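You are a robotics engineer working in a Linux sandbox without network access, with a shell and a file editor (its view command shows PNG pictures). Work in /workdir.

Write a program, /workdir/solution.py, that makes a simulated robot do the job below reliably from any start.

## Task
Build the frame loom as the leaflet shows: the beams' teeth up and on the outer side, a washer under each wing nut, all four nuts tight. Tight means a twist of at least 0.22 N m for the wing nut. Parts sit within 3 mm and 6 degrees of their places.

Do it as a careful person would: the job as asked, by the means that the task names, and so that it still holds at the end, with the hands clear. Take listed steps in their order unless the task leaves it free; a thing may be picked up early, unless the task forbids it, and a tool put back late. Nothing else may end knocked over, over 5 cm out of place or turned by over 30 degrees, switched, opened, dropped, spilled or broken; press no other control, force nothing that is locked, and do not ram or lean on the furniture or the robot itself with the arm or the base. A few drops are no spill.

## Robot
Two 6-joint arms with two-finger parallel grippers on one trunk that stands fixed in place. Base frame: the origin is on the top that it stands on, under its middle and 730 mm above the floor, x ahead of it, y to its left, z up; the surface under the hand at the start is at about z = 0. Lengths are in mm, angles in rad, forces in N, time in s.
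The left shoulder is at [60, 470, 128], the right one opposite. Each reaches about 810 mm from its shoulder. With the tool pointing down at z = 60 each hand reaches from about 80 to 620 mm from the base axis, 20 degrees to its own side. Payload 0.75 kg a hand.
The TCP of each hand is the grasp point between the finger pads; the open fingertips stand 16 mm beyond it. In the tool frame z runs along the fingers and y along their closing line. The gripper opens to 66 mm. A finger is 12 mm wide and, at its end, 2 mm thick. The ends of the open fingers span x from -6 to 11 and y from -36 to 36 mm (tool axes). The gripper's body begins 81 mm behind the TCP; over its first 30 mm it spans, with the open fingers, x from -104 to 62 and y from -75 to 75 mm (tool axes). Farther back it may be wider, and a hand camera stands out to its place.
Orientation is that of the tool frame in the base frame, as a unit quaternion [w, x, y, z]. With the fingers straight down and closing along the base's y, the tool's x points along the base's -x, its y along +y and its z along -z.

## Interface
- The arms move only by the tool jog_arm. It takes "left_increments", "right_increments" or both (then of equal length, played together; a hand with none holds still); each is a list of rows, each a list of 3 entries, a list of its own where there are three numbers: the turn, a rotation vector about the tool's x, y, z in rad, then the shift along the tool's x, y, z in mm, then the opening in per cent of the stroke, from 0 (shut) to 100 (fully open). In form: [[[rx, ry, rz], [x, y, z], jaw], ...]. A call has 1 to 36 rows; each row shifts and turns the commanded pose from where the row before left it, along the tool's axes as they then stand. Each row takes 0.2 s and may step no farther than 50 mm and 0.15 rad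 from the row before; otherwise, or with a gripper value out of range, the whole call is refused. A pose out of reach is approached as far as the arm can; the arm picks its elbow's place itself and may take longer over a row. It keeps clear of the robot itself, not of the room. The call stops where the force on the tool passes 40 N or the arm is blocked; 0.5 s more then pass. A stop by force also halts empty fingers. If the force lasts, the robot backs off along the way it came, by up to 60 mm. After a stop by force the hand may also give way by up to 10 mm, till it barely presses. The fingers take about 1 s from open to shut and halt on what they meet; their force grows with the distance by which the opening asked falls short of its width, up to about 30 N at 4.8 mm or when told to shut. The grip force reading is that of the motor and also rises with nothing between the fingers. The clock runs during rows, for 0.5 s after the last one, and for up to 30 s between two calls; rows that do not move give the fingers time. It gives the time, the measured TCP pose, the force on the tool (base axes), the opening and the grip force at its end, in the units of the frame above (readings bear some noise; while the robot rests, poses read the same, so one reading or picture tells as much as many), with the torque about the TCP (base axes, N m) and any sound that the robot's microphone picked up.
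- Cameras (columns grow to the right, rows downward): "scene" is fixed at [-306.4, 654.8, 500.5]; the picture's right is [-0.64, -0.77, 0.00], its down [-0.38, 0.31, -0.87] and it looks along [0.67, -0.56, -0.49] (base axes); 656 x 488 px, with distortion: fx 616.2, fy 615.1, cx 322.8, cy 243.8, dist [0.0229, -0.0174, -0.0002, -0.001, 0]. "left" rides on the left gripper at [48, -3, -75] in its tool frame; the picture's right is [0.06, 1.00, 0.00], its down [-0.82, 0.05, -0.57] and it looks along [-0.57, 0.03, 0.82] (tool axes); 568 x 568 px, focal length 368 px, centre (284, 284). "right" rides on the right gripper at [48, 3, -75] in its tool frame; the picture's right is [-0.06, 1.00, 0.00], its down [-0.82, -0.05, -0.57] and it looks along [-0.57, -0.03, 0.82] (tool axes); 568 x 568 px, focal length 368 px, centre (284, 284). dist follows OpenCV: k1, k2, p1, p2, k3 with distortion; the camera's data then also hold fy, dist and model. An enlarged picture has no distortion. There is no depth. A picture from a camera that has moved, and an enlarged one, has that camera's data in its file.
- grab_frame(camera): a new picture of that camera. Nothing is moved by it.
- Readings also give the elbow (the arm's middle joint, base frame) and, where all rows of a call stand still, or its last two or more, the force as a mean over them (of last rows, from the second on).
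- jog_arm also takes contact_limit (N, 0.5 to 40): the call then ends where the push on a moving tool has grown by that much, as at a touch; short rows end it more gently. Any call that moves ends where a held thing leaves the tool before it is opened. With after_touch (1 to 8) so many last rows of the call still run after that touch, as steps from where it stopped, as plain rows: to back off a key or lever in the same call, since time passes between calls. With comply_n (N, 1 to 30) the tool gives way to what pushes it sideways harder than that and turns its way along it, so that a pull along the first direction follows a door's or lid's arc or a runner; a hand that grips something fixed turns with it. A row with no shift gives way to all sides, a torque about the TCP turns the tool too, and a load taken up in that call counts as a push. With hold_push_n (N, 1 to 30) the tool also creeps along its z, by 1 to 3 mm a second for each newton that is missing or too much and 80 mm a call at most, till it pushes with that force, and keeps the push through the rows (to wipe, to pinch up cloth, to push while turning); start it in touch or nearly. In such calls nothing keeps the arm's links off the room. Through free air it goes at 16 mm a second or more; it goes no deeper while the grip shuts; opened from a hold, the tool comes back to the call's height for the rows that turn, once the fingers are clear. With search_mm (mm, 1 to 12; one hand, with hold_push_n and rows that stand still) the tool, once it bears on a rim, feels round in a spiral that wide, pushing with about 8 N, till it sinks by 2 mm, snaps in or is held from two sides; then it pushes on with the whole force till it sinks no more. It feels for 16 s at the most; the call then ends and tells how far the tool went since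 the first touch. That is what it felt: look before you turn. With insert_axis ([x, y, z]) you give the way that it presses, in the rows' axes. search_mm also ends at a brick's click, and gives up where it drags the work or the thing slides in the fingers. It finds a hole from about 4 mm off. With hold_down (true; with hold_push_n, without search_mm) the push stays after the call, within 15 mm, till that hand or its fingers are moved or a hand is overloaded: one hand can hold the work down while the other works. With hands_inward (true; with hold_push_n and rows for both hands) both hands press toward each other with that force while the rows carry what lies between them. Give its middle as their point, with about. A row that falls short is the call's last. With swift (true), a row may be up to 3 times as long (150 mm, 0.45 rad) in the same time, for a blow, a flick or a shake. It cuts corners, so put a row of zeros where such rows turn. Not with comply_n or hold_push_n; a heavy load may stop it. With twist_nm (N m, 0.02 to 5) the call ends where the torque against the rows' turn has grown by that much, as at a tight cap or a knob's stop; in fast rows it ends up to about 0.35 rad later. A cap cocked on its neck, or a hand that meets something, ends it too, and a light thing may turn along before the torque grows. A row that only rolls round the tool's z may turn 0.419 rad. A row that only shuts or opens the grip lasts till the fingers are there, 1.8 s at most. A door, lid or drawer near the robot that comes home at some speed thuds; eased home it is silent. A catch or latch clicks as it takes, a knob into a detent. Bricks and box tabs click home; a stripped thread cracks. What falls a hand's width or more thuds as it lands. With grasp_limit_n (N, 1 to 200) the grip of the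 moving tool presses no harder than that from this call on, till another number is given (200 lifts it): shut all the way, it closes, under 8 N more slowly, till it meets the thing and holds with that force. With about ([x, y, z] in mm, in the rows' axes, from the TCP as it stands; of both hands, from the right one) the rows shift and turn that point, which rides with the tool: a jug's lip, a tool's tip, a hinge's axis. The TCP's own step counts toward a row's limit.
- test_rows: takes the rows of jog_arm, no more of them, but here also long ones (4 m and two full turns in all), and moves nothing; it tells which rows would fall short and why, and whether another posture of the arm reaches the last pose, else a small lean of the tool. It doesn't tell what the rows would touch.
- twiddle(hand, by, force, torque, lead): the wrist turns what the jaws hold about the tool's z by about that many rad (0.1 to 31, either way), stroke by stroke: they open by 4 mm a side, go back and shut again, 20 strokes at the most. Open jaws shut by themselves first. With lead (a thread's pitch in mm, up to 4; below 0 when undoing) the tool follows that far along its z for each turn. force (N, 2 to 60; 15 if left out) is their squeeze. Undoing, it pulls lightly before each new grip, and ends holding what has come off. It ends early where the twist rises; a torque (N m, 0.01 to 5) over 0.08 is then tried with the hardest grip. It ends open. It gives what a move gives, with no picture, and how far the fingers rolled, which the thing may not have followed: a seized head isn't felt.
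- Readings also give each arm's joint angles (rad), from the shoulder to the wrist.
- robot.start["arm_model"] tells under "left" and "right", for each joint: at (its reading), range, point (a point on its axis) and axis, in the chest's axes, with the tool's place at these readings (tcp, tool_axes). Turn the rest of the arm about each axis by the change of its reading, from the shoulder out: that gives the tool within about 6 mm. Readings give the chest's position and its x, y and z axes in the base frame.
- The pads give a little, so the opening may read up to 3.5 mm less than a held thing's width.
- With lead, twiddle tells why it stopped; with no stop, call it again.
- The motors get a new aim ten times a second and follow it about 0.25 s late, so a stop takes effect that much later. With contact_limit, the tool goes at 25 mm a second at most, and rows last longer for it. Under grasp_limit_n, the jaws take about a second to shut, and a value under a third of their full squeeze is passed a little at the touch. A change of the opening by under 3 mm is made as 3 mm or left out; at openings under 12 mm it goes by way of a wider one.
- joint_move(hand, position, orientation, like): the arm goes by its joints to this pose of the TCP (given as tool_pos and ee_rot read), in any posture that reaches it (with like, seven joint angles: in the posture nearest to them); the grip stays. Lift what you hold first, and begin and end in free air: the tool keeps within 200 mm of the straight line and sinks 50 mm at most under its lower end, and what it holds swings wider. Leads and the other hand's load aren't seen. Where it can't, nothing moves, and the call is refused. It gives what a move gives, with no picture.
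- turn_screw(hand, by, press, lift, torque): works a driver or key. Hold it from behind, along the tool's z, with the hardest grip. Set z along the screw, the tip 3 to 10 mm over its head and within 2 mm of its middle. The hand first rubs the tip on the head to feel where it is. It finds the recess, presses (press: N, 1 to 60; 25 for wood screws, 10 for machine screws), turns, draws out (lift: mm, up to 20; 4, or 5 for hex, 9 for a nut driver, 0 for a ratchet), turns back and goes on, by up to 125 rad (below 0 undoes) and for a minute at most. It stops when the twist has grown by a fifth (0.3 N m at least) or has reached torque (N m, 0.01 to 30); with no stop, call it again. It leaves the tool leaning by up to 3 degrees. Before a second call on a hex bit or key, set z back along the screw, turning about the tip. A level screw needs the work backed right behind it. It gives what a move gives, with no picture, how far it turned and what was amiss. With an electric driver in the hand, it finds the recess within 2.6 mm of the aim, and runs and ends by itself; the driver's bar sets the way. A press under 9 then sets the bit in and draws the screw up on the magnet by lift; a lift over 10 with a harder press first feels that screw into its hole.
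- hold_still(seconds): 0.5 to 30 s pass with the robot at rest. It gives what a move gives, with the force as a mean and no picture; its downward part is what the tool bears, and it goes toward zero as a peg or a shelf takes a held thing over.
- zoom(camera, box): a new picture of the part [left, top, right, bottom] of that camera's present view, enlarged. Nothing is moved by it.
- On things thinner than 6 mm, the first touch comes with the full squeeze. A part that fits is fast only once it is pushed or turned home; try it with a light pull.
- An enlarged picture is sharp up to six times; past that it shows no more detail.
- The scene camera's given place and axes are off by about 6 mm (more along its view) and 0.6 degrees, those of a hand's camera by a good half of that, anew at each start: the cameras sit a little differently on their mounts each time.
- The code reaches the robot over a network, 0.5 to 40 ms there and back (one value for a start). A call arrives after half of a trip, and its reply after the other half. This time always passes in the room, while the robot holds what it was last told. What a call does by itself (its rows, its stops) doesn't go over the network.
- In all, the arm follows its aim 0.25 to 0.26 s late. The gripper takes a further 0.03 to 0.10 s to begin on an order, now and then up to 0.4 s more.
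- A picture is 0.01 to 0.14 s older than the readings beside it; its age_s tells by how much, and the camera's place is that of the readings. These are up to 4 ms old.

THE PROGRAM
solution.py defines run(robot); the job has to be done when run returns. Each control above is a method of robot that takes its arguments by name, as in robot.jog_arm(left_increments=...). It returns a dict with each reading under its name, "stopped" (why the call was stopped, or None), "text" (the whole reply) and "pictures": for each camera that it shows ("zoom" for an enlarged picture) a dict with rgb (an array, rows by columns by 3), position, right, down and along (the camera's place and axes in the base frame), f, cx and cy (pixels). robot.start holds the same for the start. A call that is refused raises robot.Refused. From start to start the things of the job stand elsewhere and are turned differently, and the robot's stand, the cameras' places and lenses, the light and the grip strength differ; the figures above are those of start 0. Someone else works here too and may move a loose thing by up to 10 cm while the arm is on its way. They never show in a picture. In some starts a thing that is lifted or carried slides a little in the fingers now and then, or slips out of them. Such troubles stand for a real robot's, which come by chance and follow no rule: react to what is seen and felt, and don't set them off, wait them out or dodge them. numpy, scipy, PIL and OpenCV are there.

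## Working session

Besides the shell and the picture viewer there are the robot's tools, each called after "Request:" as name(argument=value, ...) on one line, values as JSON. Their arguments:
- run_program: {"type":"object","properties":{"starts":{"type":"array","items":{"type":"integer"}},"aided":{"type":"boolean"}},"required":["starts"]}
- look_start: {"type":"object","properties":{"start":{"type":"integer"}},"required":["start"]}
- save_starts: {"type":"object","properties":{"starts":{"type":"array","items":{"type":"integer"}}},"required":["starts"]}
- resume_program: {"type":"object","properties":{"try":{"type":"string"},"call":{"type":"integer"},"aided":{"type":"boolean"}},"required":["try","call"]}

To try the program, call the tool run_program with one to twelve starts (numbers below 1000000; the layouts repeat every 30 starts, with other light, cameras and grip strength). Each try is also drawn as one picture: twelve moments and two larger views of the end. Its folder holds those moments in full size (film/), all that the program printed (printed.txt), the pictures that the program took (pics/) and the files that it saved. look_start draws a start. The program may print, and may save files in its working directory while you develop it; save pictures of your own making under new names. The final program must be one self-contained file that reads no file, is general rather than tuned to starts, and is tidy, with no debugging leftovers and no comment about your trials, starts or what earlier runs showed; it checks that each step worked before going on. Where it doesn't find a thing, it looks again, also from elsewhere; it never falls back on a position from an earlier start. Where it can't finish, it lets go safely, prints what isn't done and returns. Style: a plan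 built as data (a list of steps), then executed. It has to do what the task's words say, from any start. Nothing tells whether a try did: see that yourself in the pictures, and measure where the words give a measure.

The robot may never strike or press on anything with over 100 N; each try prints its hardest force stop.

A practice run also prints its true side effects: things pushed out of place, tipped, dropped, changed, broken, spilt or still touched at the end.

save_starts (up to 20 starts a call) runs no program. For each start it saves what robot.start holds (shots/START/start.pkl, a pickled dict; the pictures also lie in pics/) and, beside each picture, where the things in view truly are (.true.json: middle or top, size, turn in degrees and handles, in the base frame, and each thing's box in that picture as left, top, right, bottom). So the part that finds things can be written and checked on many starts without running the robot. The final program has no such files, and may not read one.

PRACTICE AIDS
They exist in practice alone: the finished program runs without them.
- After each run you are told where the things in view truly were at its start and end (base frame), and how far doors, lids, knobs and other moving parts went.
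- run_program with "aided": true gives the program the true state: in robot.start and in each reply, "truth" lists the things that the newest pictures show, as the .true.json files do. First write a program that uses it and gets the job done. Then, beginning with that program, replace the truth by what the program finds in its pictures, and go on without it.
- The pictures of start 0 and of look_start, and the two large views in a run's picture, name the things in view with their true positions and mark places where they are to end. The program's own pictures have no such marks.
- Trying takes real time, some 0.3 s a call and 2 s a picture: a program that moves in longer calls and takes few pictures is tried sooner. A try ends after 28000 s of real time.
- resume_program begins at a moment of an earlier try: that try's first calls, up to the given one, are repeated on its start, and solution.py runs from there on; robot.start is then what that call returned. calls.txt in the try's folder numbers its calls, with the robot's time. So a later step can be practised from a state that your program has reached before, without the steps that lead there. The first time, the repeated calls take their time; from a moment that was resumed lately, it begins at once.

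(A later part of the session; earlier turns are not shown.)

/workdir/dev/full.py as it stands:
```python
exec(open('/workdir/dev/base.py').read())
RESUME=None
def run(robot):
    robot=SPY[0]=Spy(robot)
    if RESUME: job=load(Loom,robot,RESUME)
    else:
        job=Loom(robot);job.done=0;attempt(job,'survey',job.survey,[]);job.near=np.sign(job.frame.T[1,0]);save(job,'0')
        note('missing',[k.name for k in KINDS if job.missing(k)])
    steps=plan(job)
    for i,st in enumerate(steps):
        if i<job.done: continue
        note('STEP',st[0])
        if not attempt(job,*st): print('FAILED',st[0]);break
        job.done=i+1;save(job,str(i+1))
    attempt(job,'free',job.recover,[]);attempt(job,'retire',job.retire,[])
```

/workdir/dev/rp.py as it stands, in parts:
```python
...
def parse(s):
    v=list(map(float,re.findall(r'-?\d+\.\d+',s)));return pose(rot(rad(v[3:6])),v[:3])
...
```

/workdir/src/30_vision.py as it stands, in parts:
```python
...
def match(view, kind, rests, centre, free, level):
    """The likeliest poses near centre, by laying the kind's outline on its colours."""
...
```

```bash
cd /workdir && cat src/70_loom.py src/80_plan.py
```

```text
# ---------------------------------------------------------------- the loom

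REACH = 535.0
PECKS = [(0, 0)] * 3 + [(1, 0), (-1, 0), (0, 1), (0, -1), (1.2, 1.2), (-1.2, -1.2), (-1.2, 1.2), (1.2, -1.2)]
TIGHT = 0.31


class Seat:
    """A part's place on the frame, the yaws in which it fits, how far it slides on, and the loose seats under it."""

    def __init__(self, kind, x, y, z, yaws, depth, below=()):
        self.kind, self.depth, self.below, self.part, self.tries = kind, depth, below, None, 0
        self.poses = [flat(x, y, rad(yaw), z) for yaw in yaws]


class Loom(Hands):
    """Mounts the parts on the frame. The left hand mounts; the right hand passes it what lies on its side."""

    @property
    def frame(self):
        return self.all(FRAME)[0]

    def loose(self, kind):
        things = [thing for thing in self.all(kind) if thing.parent is None and not thing.lost]
        return sorted(things, key=lambda thing: norm(thing.middle - self.frame.middle))

    def seatings(self, seat, local):
        """The poses in the frame at which the left hand can seat a part that it holds so, easiest first."""
        ways = []
        for place in seat.poses:
            T = self.frame.T @ place @ inv(local)
            cost = strain(self.left, T, shift(z=seat.depth + 30) @ T)
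            if cost < np.inf:
                cost += 0.4 * (1 + T[:3, 0] @ unit(self.frame.middle - T[:3, 3]))
                cost += 9 * (seat.kind is NUT and self.left.solve(T)[5] > -0.4)
                ways.append((cost, T, place))
        parts = [thing for thing in self.things if thing.kind in KINDS]
        for cost, T, place in sorted(ways, key=lambda way: way[0]):
            if cost < 3.5 and self.clearance(hand_shape(STROKE), T, parts) > 8:
                yield place

    def seating(self, seat, local):
        for place in self.seatings(seat, local):
            return place
        raise Trouble('the hand cannot reach the seat of the %s' % seat.kind.name)

    def mounting_hold(self, thing, seat, most, skip=()):
        """A hold of the left hand with which the thing can go straight to its seat."""
        if thing.upright:
            for hold in self.holds([self.left], thing, MOUNTING):
                if hold.cost < most and self.fits_in(hold, skip) and any(True for _ in self.seatings(seat, hold.local)):
                    return hold
        return None

    def fetch(self, seat):
        """Gets a part for the seat into the left hand."""
        def ready(there, thing):
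            return self.mounting_hold(there, seat, 0.7, [thing])

        for _ in range(6):
            if not self.loose(seat.kind):
                self.search(seat.kind)
            things = self.loose(seat.kind)
            for thing in things:
                hold = self.mounting_hold(thing, seat, 1.6)
                if hold:
                    return self.pick(hold)
            if not (seat.kind is WASHER and self.pass_washer(things, ready) or self.prepare(things, ready)
                    or any(map(self.tip_off, things))):
                self.inspect(things)
                break
        raise Trouble('no %s can be taken' % seat.kind.name)

    def prepare(self, things, wanted):
        """Makes one move that brings one of the things nearer to standing where it is wanted, if there is one."""
        def slanting(there):
            return sum(abs(hold.pitch) > 0.6 and hold.cost < 1.5 for hold, _ in self.slants(there, [thing])) > (thing.kind is NUT) * 2

        for thing in things:
            way, near = self.move if thing.upright else self.stand_up, RELAY if thing.shape.size < 50 else thing.middle
            if way(thing, near, lambda there: wanted(there, thing)):
                return True
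        for thing in things:
            if not thing.upright and (self.roll_over(thing, RELAY) if thing.kind.tumbles
                                      else self.move(thing, thing.middle, slanting)):
                return True
        return any(self.drag(thing) for thing in things if thing.kind is not BLOCK and not self.perch(thing))

    def pass_washer(self, washers, ready):
        """Lays a washer on a heddle block's prong, where the left hand gets a deep grip on it; or sets a block for that."""
        holds = [hold for washer in washers for hold in self.holds([self.right], washer, MOVING, (0, -20, 20, -36, 36))]
        holds = list(islice(filter(self.fits_in, sorted(holds, key=lambda hold: hold.rank)), 4))
        out, _, height = RIDGES[BLOCK]

        def way(block, stand_in=None):
            self.things.append(block)
            try:
                for hold, x, turn in product(holds, (out, -out), (0, np.pi)):
                    place = block.T @ flat(x, 0, turn - np.arctan2(*hold.grip.axis[1::-1]), height)
                    T = place @ inv(hold.local)
                    if (strain(self.right, T, shift(z=HOVER) @ T) < 1.2 and ready(Thing(WASHER, place), stand_in)
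                            and self.admits(T, 30, 18, [hold.thing, stand_in])):
                        return hold, place
                return None
            finally:
                self.things.pop()

        blocks = [block for block in self.loose(BLOCK) if block not in map(self.perch, washers)]
        for block in blocks:
            found = block.upright and way(block)
            if found:
                self.pick(found[0])
                self.put(self.right, found[1], block)
                return True
        return bool(holds) and self.prepare(blocks, way)

    def tip_off(self, thing):
        """Tilts the heddle block on which the thing has come to lie, so that it slides off; tells whether it did."""
        under = [block for block in self.loose(BLOCK) if block is not thing and not self.perch(thing)
                 and block.shape.distance(apply(inv(block.T), [thing.middle]), 9) < 9]
        for block in under:
            for hold in self.holds(self.arms, block, TURNING, (-29, 29)):
                raised = shift(z=10) @ hold.T
                tilted = raised @ PAD @ pose(rot_y(-2.2 * hold.pitch)) @ inv(PAD)
                if (strain(hold.arm, tilted) < 2 and self.fits_in(hold, [thing])
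                        and self.admits(tilted, 32, 32, [block, thing])):
                    note('TIP', thing, block.middle)
                    thing.lost = True
                    self.pick(hold)
                    for T in raised, tilted, shift(z=HOVER) @ raised:
                        hold.arm.line(T)
                    self.set_aside(hold.arm, block.middle + 70 * unit(RELAY - block.middle))
                    return True
        return False

    def locate_frame(self, arm, view):
        guess = levelled(self.frame.T)
        spread = spread_about(guess, view.T[:3, 3], 1.5, 0.3) + spread_of(3, 0, 0, 1.5)
        if not any(self.fit(self.frame, view, [guess], spread * (mm / 5) ** 2, mm) for mm in (5, 16)):
            self.frame.lost = True
            raise Trouble('the frame is not where it was')

    def approach(self, seat):
        """Carries the part to just over its seat; gives a function for the hand's pose at a height over it."""
        arm, thing = self.left, self.left.held
        place = self.seating(seat, thing.local)

        def goal(up):
            return shift(z=up) @ self.frame.T @ place @ inv(thing.local)

        aside = 0 if thing.shape.size < 25 else 16 * np.sign(goal(0)[:3, 1] @ (goal(0)[:3, 3] - self.frame.middle))
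        self.travel(arm, goal(seat.depth + 22) @ shift(y=aside))
        arm.rest()
        if not self.locate_held(arm):
            raise Trouble('the %s does not lie well in the hand' % thing.kind.name)
        self.locate_frame(arm, arm.look(apply(self.frame.T @ place, thing.shape.tips), 45))
        arm.line(goal(seat.depth + 21))
        return goal

    def height(self, goal):
        return apply(self.left.T, TIP)[2] - apply(goal(0), TIP)[2]

    def centred(self, seat):
        """Whether the nut or washer in the hand is seen to have the bolt's end in its hole."""
        arm, thing = self.left, self.left.held
        arm.rest()
        self.locate_held(arm)
        self.locate_frame(arm, arm.look(apply(thing.T, thing.shape.tips), 45))
        off = apply(inv(self.frame.T), thing.T[:3, 3]) - [*seat.poses[0][:2, 3], BOLT_TOP]
        note('CENTRED', off)
        return norm(off[:2]) < 1.2 and off[2] < (-0.55 if seat.kind is NUT else -1.4)

    def slide_on(self, seat, peck):
        """One try at sliding the part on, shifted by peck; tells whether it went on."""
        arm, goal = self.left, self.approach(seat)
        foot = apply(arm.held.local, arm.held.shape.tips * [1, 1, 0])
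        self.align(arm, shift(*peck) @ goal(seat.depth), (7.5, 4.5, 2.3), foot, 0.9)
        arm.creep(shift(*peck) @ goal(seat.depth - 5), TIP, 1.2)
        sunk = seat.depth - self.height(goal)
        note('PECK', arm.held, peck, sunk, np.array(arm.robot.last['left_force']))
        if seat.kind is NUT or seat.kind is WASHER and 1 < sunk <= 2.8:
            if self.centred(seat):
                return True
        elif sunk > 2.8:
            home = max(0, lowest(arm.held.shape, goal(0) @ arm.held.local) - lowest(hand_shape(STROKE), goal(0)))
            for enough in (1.2, 2.2):
                arm.creep(goal(home - 1), TIP, 3)
                note('HOME', home, self.height(goal), np.array(arm.robot.last['left_force']))
                if self.height(goal) < home + enough:
                    return True
        arm.line(shift(z=seat.depth + 15 - self.height(goal)) @ arm.T, 6)
        return False

    def mount(self, seat):
        """Fetches a part and slides it on to its bolts or pegs, or into its slots. A nut gets its first half turn."""
        arm = self.left
        if not seat.part:
            seat.tries += 1
            for below in seat.below if seat.tries > 1 else ():
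                self.mount(below)
            if norm((self.frame.T @ seat.poses[0])[:2, 3] - arm.shoulder[:2, 3]) > REACH + 20:
                self.draw_frame()
            self.fetch(seat)
            if not any(self.slide_on(seat, peck) for peck in PECKS):
                raise Trouble('the %s does not go on' % seat.kind.name)
            if seat.kind is NUT:
                arm.roll(np.pi, 0.2)
            seat.part = arm.held
            self.release(arm, self.frame)
        self.confirm(seat)

    def sits(self, arm, seat):
        """Whether the part is seen in its seat from where the hand is; a nut may sit at any turn and height."""
        thing = seat.part
        place = thing.local = min(seat.poses, key=lambda place: norm(gap(place, thing.local)[3:]))
        arm.rest()
        view = arm.look(apply(thing.T, thing.shape.tips), 40 if arm.T[2, 3] < 130 else 300)
        self.locate_frame(arm, view)
        if thing.shape.size < 25:
            view = arm.look(apply(thing.T, thing.shape.tips), 9)
        if seat.kind is NUT:
            guesses = [thing.T @ flat(0, 0, rad(yaw), up) for yaw in range(0, 180, 30) for up in (0, 5)]
            found = inv(self.frame.T) @ best_fit(thing.shape, guesses, spread_of(0.7, 2, 2, 20), view, 4).T
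            place = thing.local = flat(*place[:2, 3], yaw_of(found), min(found[2, 3], BOLT_TOP - 1.5))
        spread = spread_of(1.5, 0.3, 3 if seat.kind is NUT else 0.5, 0.01 if seat.kind is WASHER else 1.5)
        thing.lost = not self.fit(thing, view, [thing.T], spread, 4)
        note('CONFIRM', thing, not thing.lost, inv(place) @ thing.local, place[2, 3])
        if thing.lost or norm(gap(place, thing.local) / [2.5, 2.5, 2.5, 0.1, 0.1, 0.1]) > 1:
            return False
        thing.local = place
        return True

    def confirm(self, seat):
        """Sees that the part sits in its seat, from further off too before it is given up."""
        thing = seat.part
        if norm(apply(self.left.T, TIP) - thing.middle) < 90 and self.sits(self.left, seat):
            return
        for arm, T in self.lookouts(apply(self.frame.T, seat.poses[0][:3, 3]))[:2]:
            self.travel(arm, T, STROKE)
            if self.sits(arm, seat):
                return
        thing.attach(None, thing.T)
        seat.part = None
        raise Trouble('the %s does not sit in its place' % thing.kind.name)

    def wrench(self, end, idle):
        """Turns the nut on in small steps, up to the joint angle end; tells whether it got tight."""
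        arm, twists, yaw = self.left, [0.0], yaw_of(self.frame.T)
        arm.settle()
        while arm.q[5] < end:
            arm.roll(rad(5))
            twists.append(arm.twist - idle)
            note('TWIST', deg(arm.q[5]), twists[-1], arm.opening)
            if min(twists[-2:]) > TIGHT - 0.03 and np.mean(twists[-2:]) > TIGHT:
                return True
            if twists[-1] > 0.15:
                self.locate_frame(arm, arm.look())
                if abs(wrap(yaw_of(self.frame.T) - yaw)) > rad(3):
                    if np.mean(twists[-2:]) < TIGHT - 0.05:
                        raise Trouble('the frame turns with the nut')
                    return True
        return False

    def screw_down(self, seat):
        """Turns the nut by half turns, gripping its hub between the wings, till it is tight."""
        arm, nut = self.left, seat.part

        def goal():
            ways = [self.frame.T @ pointing((*nut.local[:2, 3], BOLT_TOP + 13), yaw_of(nut.local) + turn)
                    for turn in (0, np.pi)]
            return min(ways, key=lambda T: abs(backward(inv(arm.base) @ T)[5] + np.pi / 2))

        def descend():
            self.align(arm, goal(), (4, 0), [TIP], 2.5, 2.5)
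            arm.settle()

        self.travel(arm, shift(z=28) @ goal(), 42)
        descend()
        idle = [0.06]
        for _ in range(20):
            start = arm.aim[5]
            arm.grip(0)
            note('STROKE', apply(inv(self.frame.T) @ arm.T, 16 * EZ) - nut.local[:3, 3] * [1, 1, 0], deg(arm.q[5]), arm.opening, idle[-1])
            if not 9.5 < arm.opening < 15.5:
                raise Trouble('the fingers missed the wing nut on its bolt')
            try:
                arm.roll(min(np.pi, LIMITS[1, 5] - start), 0.2, twist_nm=0.15)
                idle.append(arm.twist)
            except Stopped:
                if self.wrench(min(start + np.pi, LIMITS[1, 5]), np.median(idle)):
                    break
            arm.grip(42)
            arm.roll(max(-np.pi, LIMITS[0, 5] - arm.aim[5]))
            if norm(apply(arm.T, TIP) - apply(goal(), TIP)) < 3.2:
                arm.trim(goal())
            else:
                descend()
        else:
            raise Trouble('the wing nut does not get tight')
        arm.roll(arm.q[5] - arm.aim[5])
        arm.grip(30)
        arm.line(shift(z=HOVER) @ arm.T, 20)

    def tighten(self, seat):
        """Puts a nut on its bolt, if there is none, and screws it down tight."""
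        self.mount(seat)
        self.screw_down(seat)
        self.confirm(seat)
        if seat.part.local[2, 3] > seat.poses[0][2, 3] + 1.3:
            raise Trouble('the wing nut is not down on its washer')

    def workable(self, T, reach):
        """Whether the left hand can turn right round over each bolt of a frame at T."""
        bolts = apply(T, [(x, y, BEAM_TOP + 16) for x, y in BOLTS])
        spans = norm(bolts[:, :2] - self.left.shoulder[:2, 3], axis=1)
        fixed = [thing for thing in self.things if thing.kind not in KINDS]
        return spans.max() < reach and spans.min() > 230 and all(
            thing.shape.distance(apply(inv(thing.T), [bolt + up * EZ]), 200) > 120
            for thing in fixed for bolt in bolts for up in (85, 140))

    def frame_berth(self):
        """A workable place for the frame with little in its way; also what it sweeps over, and what lies there."""
        frame, ways = self.frame, []
        start = outline_of(apply(frame.T, frame.shape.tips))
        others = [(thing, thing.footprints()) for thing in self.things
                  if thing is not frame and thing.parent is None and thing.known]
        for x, y, turn in product(range(-180, 41, 10), range(-20, 221, 10), (0, -12, 12, -24, 24)):
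            T = levelled(nudge(frame.T, np.r_[x, y, 0, 0, 0, rad(turn)]))
            if self.workable(T, REACH):
                sweep = outline_of(np.vstack([start, outline_of(apply(T, frame.shape.tips), 14)]))
                met = [thing for thing, outlines in others
                       if any(cv2.intersectConvexConvex(sweep, outline)[0] > 0 for outline in outlines)]
                if all(thing.kind.grips for thing in met):
                    cost = np.hypot(x, y) + 2 * abs(turn) + sum(50 + thing.shape.size / 2 for thing in met)
                    ways.append((cost, T, sweep, met))
        if not ways:
            raise Trouble('there is no place for the frame')
        return min(ways, key=lambda way: way[0])[1:]

    def draw_frame(self):
        """Slides the frame to where the left hand reaches all of it, clearing its way first."""
        arm, frame = self.left, self.frame
        for _ in range(8):
            if self.workable(frame.T, REACH + 14):
                return
            place, sweep, met = self.frame_berth()
            if not met:
                self.travel(arm, next(T for owner, T in self.lookouts(place[:3, 3]) if owner is arm), STROKE)
                self.review(arm)
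                place, sweep, met = self.frame_berth()
            note('FRAME', frame.T, '->', place, *met)
            if met:
                wider = [outline_of(sweep, 8)]
                if not any(self.move(thing, thing.middle, lambda there: True, wider) for thing in met):
                    break
                continue
            holds = [hold for hold in self.holds([arm], frame, MOVING) if self.fits_in(hold)
                     and strain(arm, place @ inv(hold.local)) < 1.5]
            if not holds:
                break
            self.pick(holds[0])
            arm.line(place @ inv(frame.local), 8, learn=False)
            self.release(arm)
            frame.local = levelled(frame.T)
            arm.rest()
            self.locate_frame(arm, arm.look())
        raise Trouble('the frame cannot be brought within reach')

    def recover(self):
        """Frees the hands and looks for what has got lost, so that a step can begin anew."""
        for arm in self.arms:
            if arm.held or lowest(hand_shape(STROKE), arm.T) < 70:
                self.empty(arm)
        for kind in KINDS:
            if any(thing.lost and thing.tried['search'] < 2 for thing in self.all(kind)):
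                self.search(kind)
        if self.missing(FRAME):
            raise Trouble('the frame is not to be found')

    def retire(self):
        for arm in self.arms:
            self.park(arm)


# ---------------------------------------------------------------- the plan

TRIES = 12


def plan(job):
    """The leaflet's steps, as (what is to be done, action, arguments)."""
    near, every = np.sign(job.frame.T[1, 0]), range(0, 360, 30)
    beams = [Seat(WARP_BEAM, 130 * end, 0, RAIL, [90 - 90 * end], BOLT_TOP - RAIL) for end in (near, -near)]
    washers = [Seat(WASHER, x, y, BEAM_TOP, every, BOLT_TOP - BEAM_TOP) for x, y in BOLTS]
    nuts = [Seat(NUT, x, y, BEAM_TOP + 1.6, every, BOLT_TOP - BEAM_TOP - 1.6) for x, y in BOLTS]
    stick = Seat(STICK, -60, 0, RAIL, [0, 180], PEG_TOP - RAIL)
    blocks = [Seat(BLOCK, 25, y, RAIL, [0, 180], PEG_TOP - RAIL) for y in (-85, 85)]
    bar = Seat(BAR, 25, 0, RAIL + 20, [0, 180], 16, blocks)
    return [('first warp beam', job.mount, beams[:1]),
            ('frame within reach', job.draw_frame, []),
            ('second warp beam', job.mount, beams[1:]),
            *[('washer %d' % (i + 1), job.mount, [seat]) for i, seat in enumerate(washers)],
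            *[('wing nut %d' % (i + 1), job.tighten, [seat]) for i, seat in enumerate(nuts)],
            ('lease stick', job.mount, [stick]),
            *[('heddle block %d' % (i + 1), job.mount, [seat]) for i, seat in enumerate(blocks)],
            ('heddle bar', job.mount, [bar])]


def attempt(job, name, action, arguments):
    """Does one step, setting things right and trying anew where it fails; tells whether it got done."""
    for tried in range(TRIES):
        try:
            if tried:
                job.recover()
            action(*arguments)
            return True
        except Exception as trouble:
            print('%s: %s' % (name, trouble))
            note('TROUBLE', name, trouble, '' if isinstance(trouble, (Trouble, Stopped)) else __import__('traceback').format_exc())
    return False


def run(robot):
    job = Loom(robot)
    undone = ['finding the frame']
    if attempt(job, 'looking round', job.survey, []) and job.all(FRAME):
        steps = plan(job)
        while steps and attempt(job, *steps[0]):
            steps.pop(0)
        undone = [name for name, _, _ in steps]
    attempt(job, 'freeing the hands', job.recover, [])
    attempt(job, 'drawing back', job.retire, [])
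    print('Not done: ' + ', '.join(undone) if undone else 'The loom is built.')
```

```bash
cd /workdir && cat > tools/build.py <<'EOF'
import glob,re,ast,sys
text=''.join(open(f).read() for f in sorted(glob.glob('/workdir/src/[1-8]*.py')))
lines=[l for l in text.split('\n') if not re.match(r'\s*(note\(|TRACE)',l)]
text='\n'.join(lines).rstrip('\n')+'\n'
ast.parse(text)
assert 'TRACE' not in text and 'truth' not in text and 'robot.last' not in text and '__import__' not in text
open(sys.argv[1] if len(sys.argv)>1 else '/workdir/solution.py','w').write(text)
print(len(text.split('\n')),'lines; longest',max(map(len,text.split('\n'))))
EOF
python3 tools/build.py tmp/built.py; python3 -m pyflakes tmp/built.py 2>&1 | head; cat dev/t28.py; cat tools/sum.py; ls runs | tail -20; ls dev
```

```text
2099 lines; longest 134
python3.13: No module named pyflakes
exec(open('/workdir/dev/base.py').read())
def prepare(st,verbose=True):
    run=f'012_start{st}';truth,start=pickle.load(open(f'runs/{run}/truth.pkl','rb'))
    class R: pass
    R.start=start;b=Bench();A={};V={};t=time.time()
    for side in ('left','right'):
        a=A[side]=Arm(R,side);a.grey=loadviews(run,'survey',a)[0].grey
        V[side]=loadviews(run,'survey',a);b.sight_fingers(a,V[side])
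        for v in V[side]: b.sight_marks(a,v,(FRAME,STICK,BAR) if side=='left' else (BOARD,FRAME,STICK))
    res=calibrate(b.sights)
    if verbose: print(st,'%.1fs'%(time.time()-t),[round(x[1],2) for x in TRACE if x[0]=='finger'][-2:],' '.join('%s%.0f'%(s.thing.kind.name[:1] if s.thing else '\nF',r) for s,r in zip(b.sights,res)))
    return b,A,[A[s].place(v) for s in A for v in V[s]],truth
if __name__=='__main__':
  for st in map(int,sys.argv[1:]):
    b,A,V,truth=prepare(st,False);t=time.time();TRACE.clear();b.find_leaflet(V);b.gather(V);print(st,'%.1fs'%(time.time()-t),end=' ')
    for t in b.things[1:]:
        g=min([u for u in truth if u['name'].endswith(t.kind.name)] or [dict(centre=(0,0,0),yaw=0)],key=lambda u:norm(t.middle-u['centre']));print(t.kind.name.split()[-1][:3],*(t.middle-g['centre']).round().astype(int),'/%d'%round(deg(wrap(yaw_of(t.T)-rad(g['yaw'])))),end='; ')
    print('MISSING',[k.name for k in KINDS if b.missing(k)])
import sys,glob,re,collections
for r in sorted(glob.glob('/workdir/runs/%s_*'%sys.argv[1])):
    L=open(r+'/log.txt').read().splitlines()
    pe=collections.defaultdict(list);n=0;tw=[];last=None
    for l in L:
        m=re.match(r'\d+ t\d+ PECK (.*?) \(',l)
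        if m: n+=1;k=m.group(1)
        if ' CONFIRM' in l and n: pe[k].append(n);n=0
        if ' TWIST ' in l: last=(last or [])+[l.split()[4]]
        if ' CONFIRM' in l and last: tw.append('/'.join(last[-2:]));last=None
    c=lambda w:sum((' %s '%w) in l for l in L)
    print(r.split('/')[-1],L[-1].split()[:2],'pecks',' '.join(k.split()[-1]+':'+','.join(map(str,v)) for k,v in pe.items()),'| tw',' '.join(tw),'| stand',c('STAND'),'move',c('MOVE'),'drag',c('DRAG'),'trouble',c('TROUBLE'))
027_start6
027_start9
028_start1
028_start12
028_start13
028_start18
028_start20
028_start27
028_start28
028_start29
028_start3
028_start9
029_start12
030_start12
031_start1
031_start10
031_start13
031_start14
031_start20
031_start29
__pycache__
base.py
chaos.py
fake.py
full.py
lib0.py
off.py
parts0.py
plot.py
refine.py
refine2.py
rp.py
runs
shapes0.py
t1.py
t10.py
t11.py
t12.py
t13.py
t14.py
t15.py
t16.py
t17.py
t18.py
t19.py
t2.py
t20.py
t21.py
t22.py
t23.py
t24.py
t25.py
t26.py
t27.py
t28.py
t29.py
t3.py
t30.py
t31.py
t32.py
t33.py
t34.py
t35.py
t4.py
t40.py
t41.py
t5.py
t6.py
t7.py
t8.py
t9.py
tmp
vis0.py
x010.py
x013.py
x014.py
x015.py
x016.py
x017.py
x018.py
x019.py
x020.py
```

```bash
cd /workdir && ls runs | grep 012_; cd tmp && rm -f log.txt; cd /workdir; (timeout 550 python3 dev/t28.py $(ls runs | grep 012_ | sed 's/012_start//' | head -6) > tmp/s1.txt 2>&1 &  timeout 550 python3 dev/t28.py $(ls runs | grep 012_ | sed 's/012_start//' | tail -n +7) > tmp/s2.txt 2>&1; wait); cat tmp/s1.txt tmp/s2.txt | cut -c1-420
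```

```text
012_start1
012_start10
012_start11
012_start14
012_start15
012_start19
012_start21
012_start24
012_start8
012_start9
1 2.2s fra -6 1 0 /0; sti -6 1 0 /0; bar -5 2 0 /0; boa -5 1 0 /0; lea -25 1 2 /90; bea -5 0 0 /0; bea -5 0 -1 /0; blo -6 0 0 /0; blo -6 1 0 /-180; nut -6 -1 0 /2; nut -6 0 0 /-2; nut -7 2 2 /11; nut -5 4 0 /97; was -5 0 0 /-90; was -6 -1 0 /-90; was -6 -1 0 /-90; was -6 -1 0 /-90; MISSING []
10 2.9s fra 3 0 0 /0; sti 4 0 0 /180; bar 4 1 0 /180; boa 1 -1 0 /-1; lea 609 22 135 /1; bea 4 0 0 /-1; bea 4 0 0 /0; blo 3 0 0 /-180; blo 3 0 0 /0; nut 2 -1 0 /2; nut 3 -1 0 /-2; nut 2 0 0 /-16; nut 3 0 0 /-1; was 3 -1 0 /-95; was 3 -1 0 /-95; was 3 -2 0 /-95; was 3 -1 0 /-95; MISSING []
11 3.5s fra -4 -6 0 /-1; bar 1 -6 0 /0; sti -5 -3 0 /-1; boa -9 -6 0 /-1; lea -24 -8 2 /89; bea -2 -5 -1 /-1; bea 0 -6 -1 /-1; blo -8 -4 0 /0; blo -9 -9 0 /179; nut -7 -7 0 /0; nut -8 -7 -1 /0; nut -8 -4 0 /14; nut -10 -7 0 /1; was -7 -7 0 /-88; was -7 -6 0 /-88; was -7 -8 0 /-88; was -7 -7 0 /-88; MISSING []
14 2.3s fra -4 -7 0 /0; sti -3 -4 0 /180; bar -1 -5 0 /180; boa -8 -5 0 /-1; lea -24 -10 2 /90; bea -2 -7 0 /-1; bea 0 -4 -1 /-1; blo -6 -4 0 /-1; blo -4 -5 0 /180; nut -6 -8 0 /8; nut -5 -5 0 /5; nut -7 -6 -1 /-1; nut -7 -6 0 /42; was -6 -8 0 /-81; was -6 -8 0 /-81; was -6 -7 0 /-81; was -6 -6 0 /-81; MISSING []
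15 2.1s fra 0 -1 0 /1; bar -2 -1 0 /-180; sti -1 -2 0 /0; boa -1 -1 0 /0; lea -21 -1 2 /90; bea -1 -1 -1 /0; bea -1 -1 -1 /0; blo -1 -2 0 /0; blo 0 -2 0 /0; nut 1 -3 0 /-1; nut -1 -1 0 /-3; nut 0 -1 0 /-7; nut 2 -3 -2 /12; was 0 -1 0 /-98; was 0 -1 0 /-98; was 0 -1 0 /-98; was 1 -2 0 /-98; MISSING []
19 2.9s fra 0 3 0 /0; sti -1 3 0 /0; bar 0 3 0 /0; boa 0 4 0 /1; lea -20 5 2 /90; bea 0 3 0 /0; bea 0 3 -1 /0; blo 0 2 0 /1; blo 1 2 0 /179; nut 0 1 -2 /-2; nut 1 2 0 /-3; nut 3 1 0 /-54; nut 1 4 0 /-1; was 0 2 0 /-100; was 0 2 0 /-100; was 1 2 0 /-100; was 1 2 0 /-100; MISSING []
21 3.9s fra 4 -1 0 /0; sti 3 0 0 /-180; bar 5 -1 0 /180; boa 1 0 0 /0; lea -17 -2 2 /90; bea 5 -1 -1 /0; bea 4 -1 -1 /0; blo 3 -1 0 /-180; blo 3 -3 0 /179; nut 3 -1 0 /-2; nut 4 -2 0 /1; nut 4 -5 0 /26; nut 1 -1 0 /-4; was 3 -2 0 /-78; was 3 -3 0 /-78; was 3 -2 0 /-78; was 3 -3 0 /-78; MISSING []
24 2.4s fra -12 -1 0 /0; sti -13 1 0 /179; bar -9 0 0 /180; boa -16 -1 0 /0; lea -32 -2 2 /89; bea -10 -2 0 /-1; bea -10 -1 0 /-1; blo -15 0 0 /-1; blo -16 -2 0 /179; nut -13 -2 -1 /2; nut -15 0 0 /-2; nut -14 -2 0 /-6; nut -13 -1 0 /0; was -13 -2 0 /-87; was -14 -2 0 /-87; was -15 -2 0 /-87; was -15 -2 0 /-87; MISSING []
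8 5.6s fra -2 3 0 /0; sti -3 1 0 /0; bar -4 4 0 /1; boa -1 4 0 /1; lea -22 5 2 /90; bea -5 3 0 /0; bea -4 2 -1 /0; blo -2 2 0 /1; blo -1 1 0 /179; nut 1 4 0 /41; nut 1 7 0 /92; nut 0 5 0 /-2; nut 0 4 1 /-5; was -1 2 0 /-80; was 0 3 0 /-80; was -1 3 0 /-80; was -1 2 0 /-80; MISSING []
9 2.2s fra 6 2 0 /0; sti 5 2 0 /0; bar 5 3 0 /180; boa 6 2 0 /0; lea -14 4 2 /90; bea 5 2 0 /0; bea 4 2 0 /0; blo 6 2 0 /-179; blo 5 1 0 /0; nut 6 2 2 /-179; nut 5 2 0 /0; nut 5 3 0 /-30; nut 5 3 0 /-17; was 7 1 0 /-87; was 7 2 0 /-87; was 7 1 0 /-87; was 6 1 0 /-87; MISSING []
```

```bash
cd /workdir && cp dev/full.py solution.py
```

```text
(no output)
```

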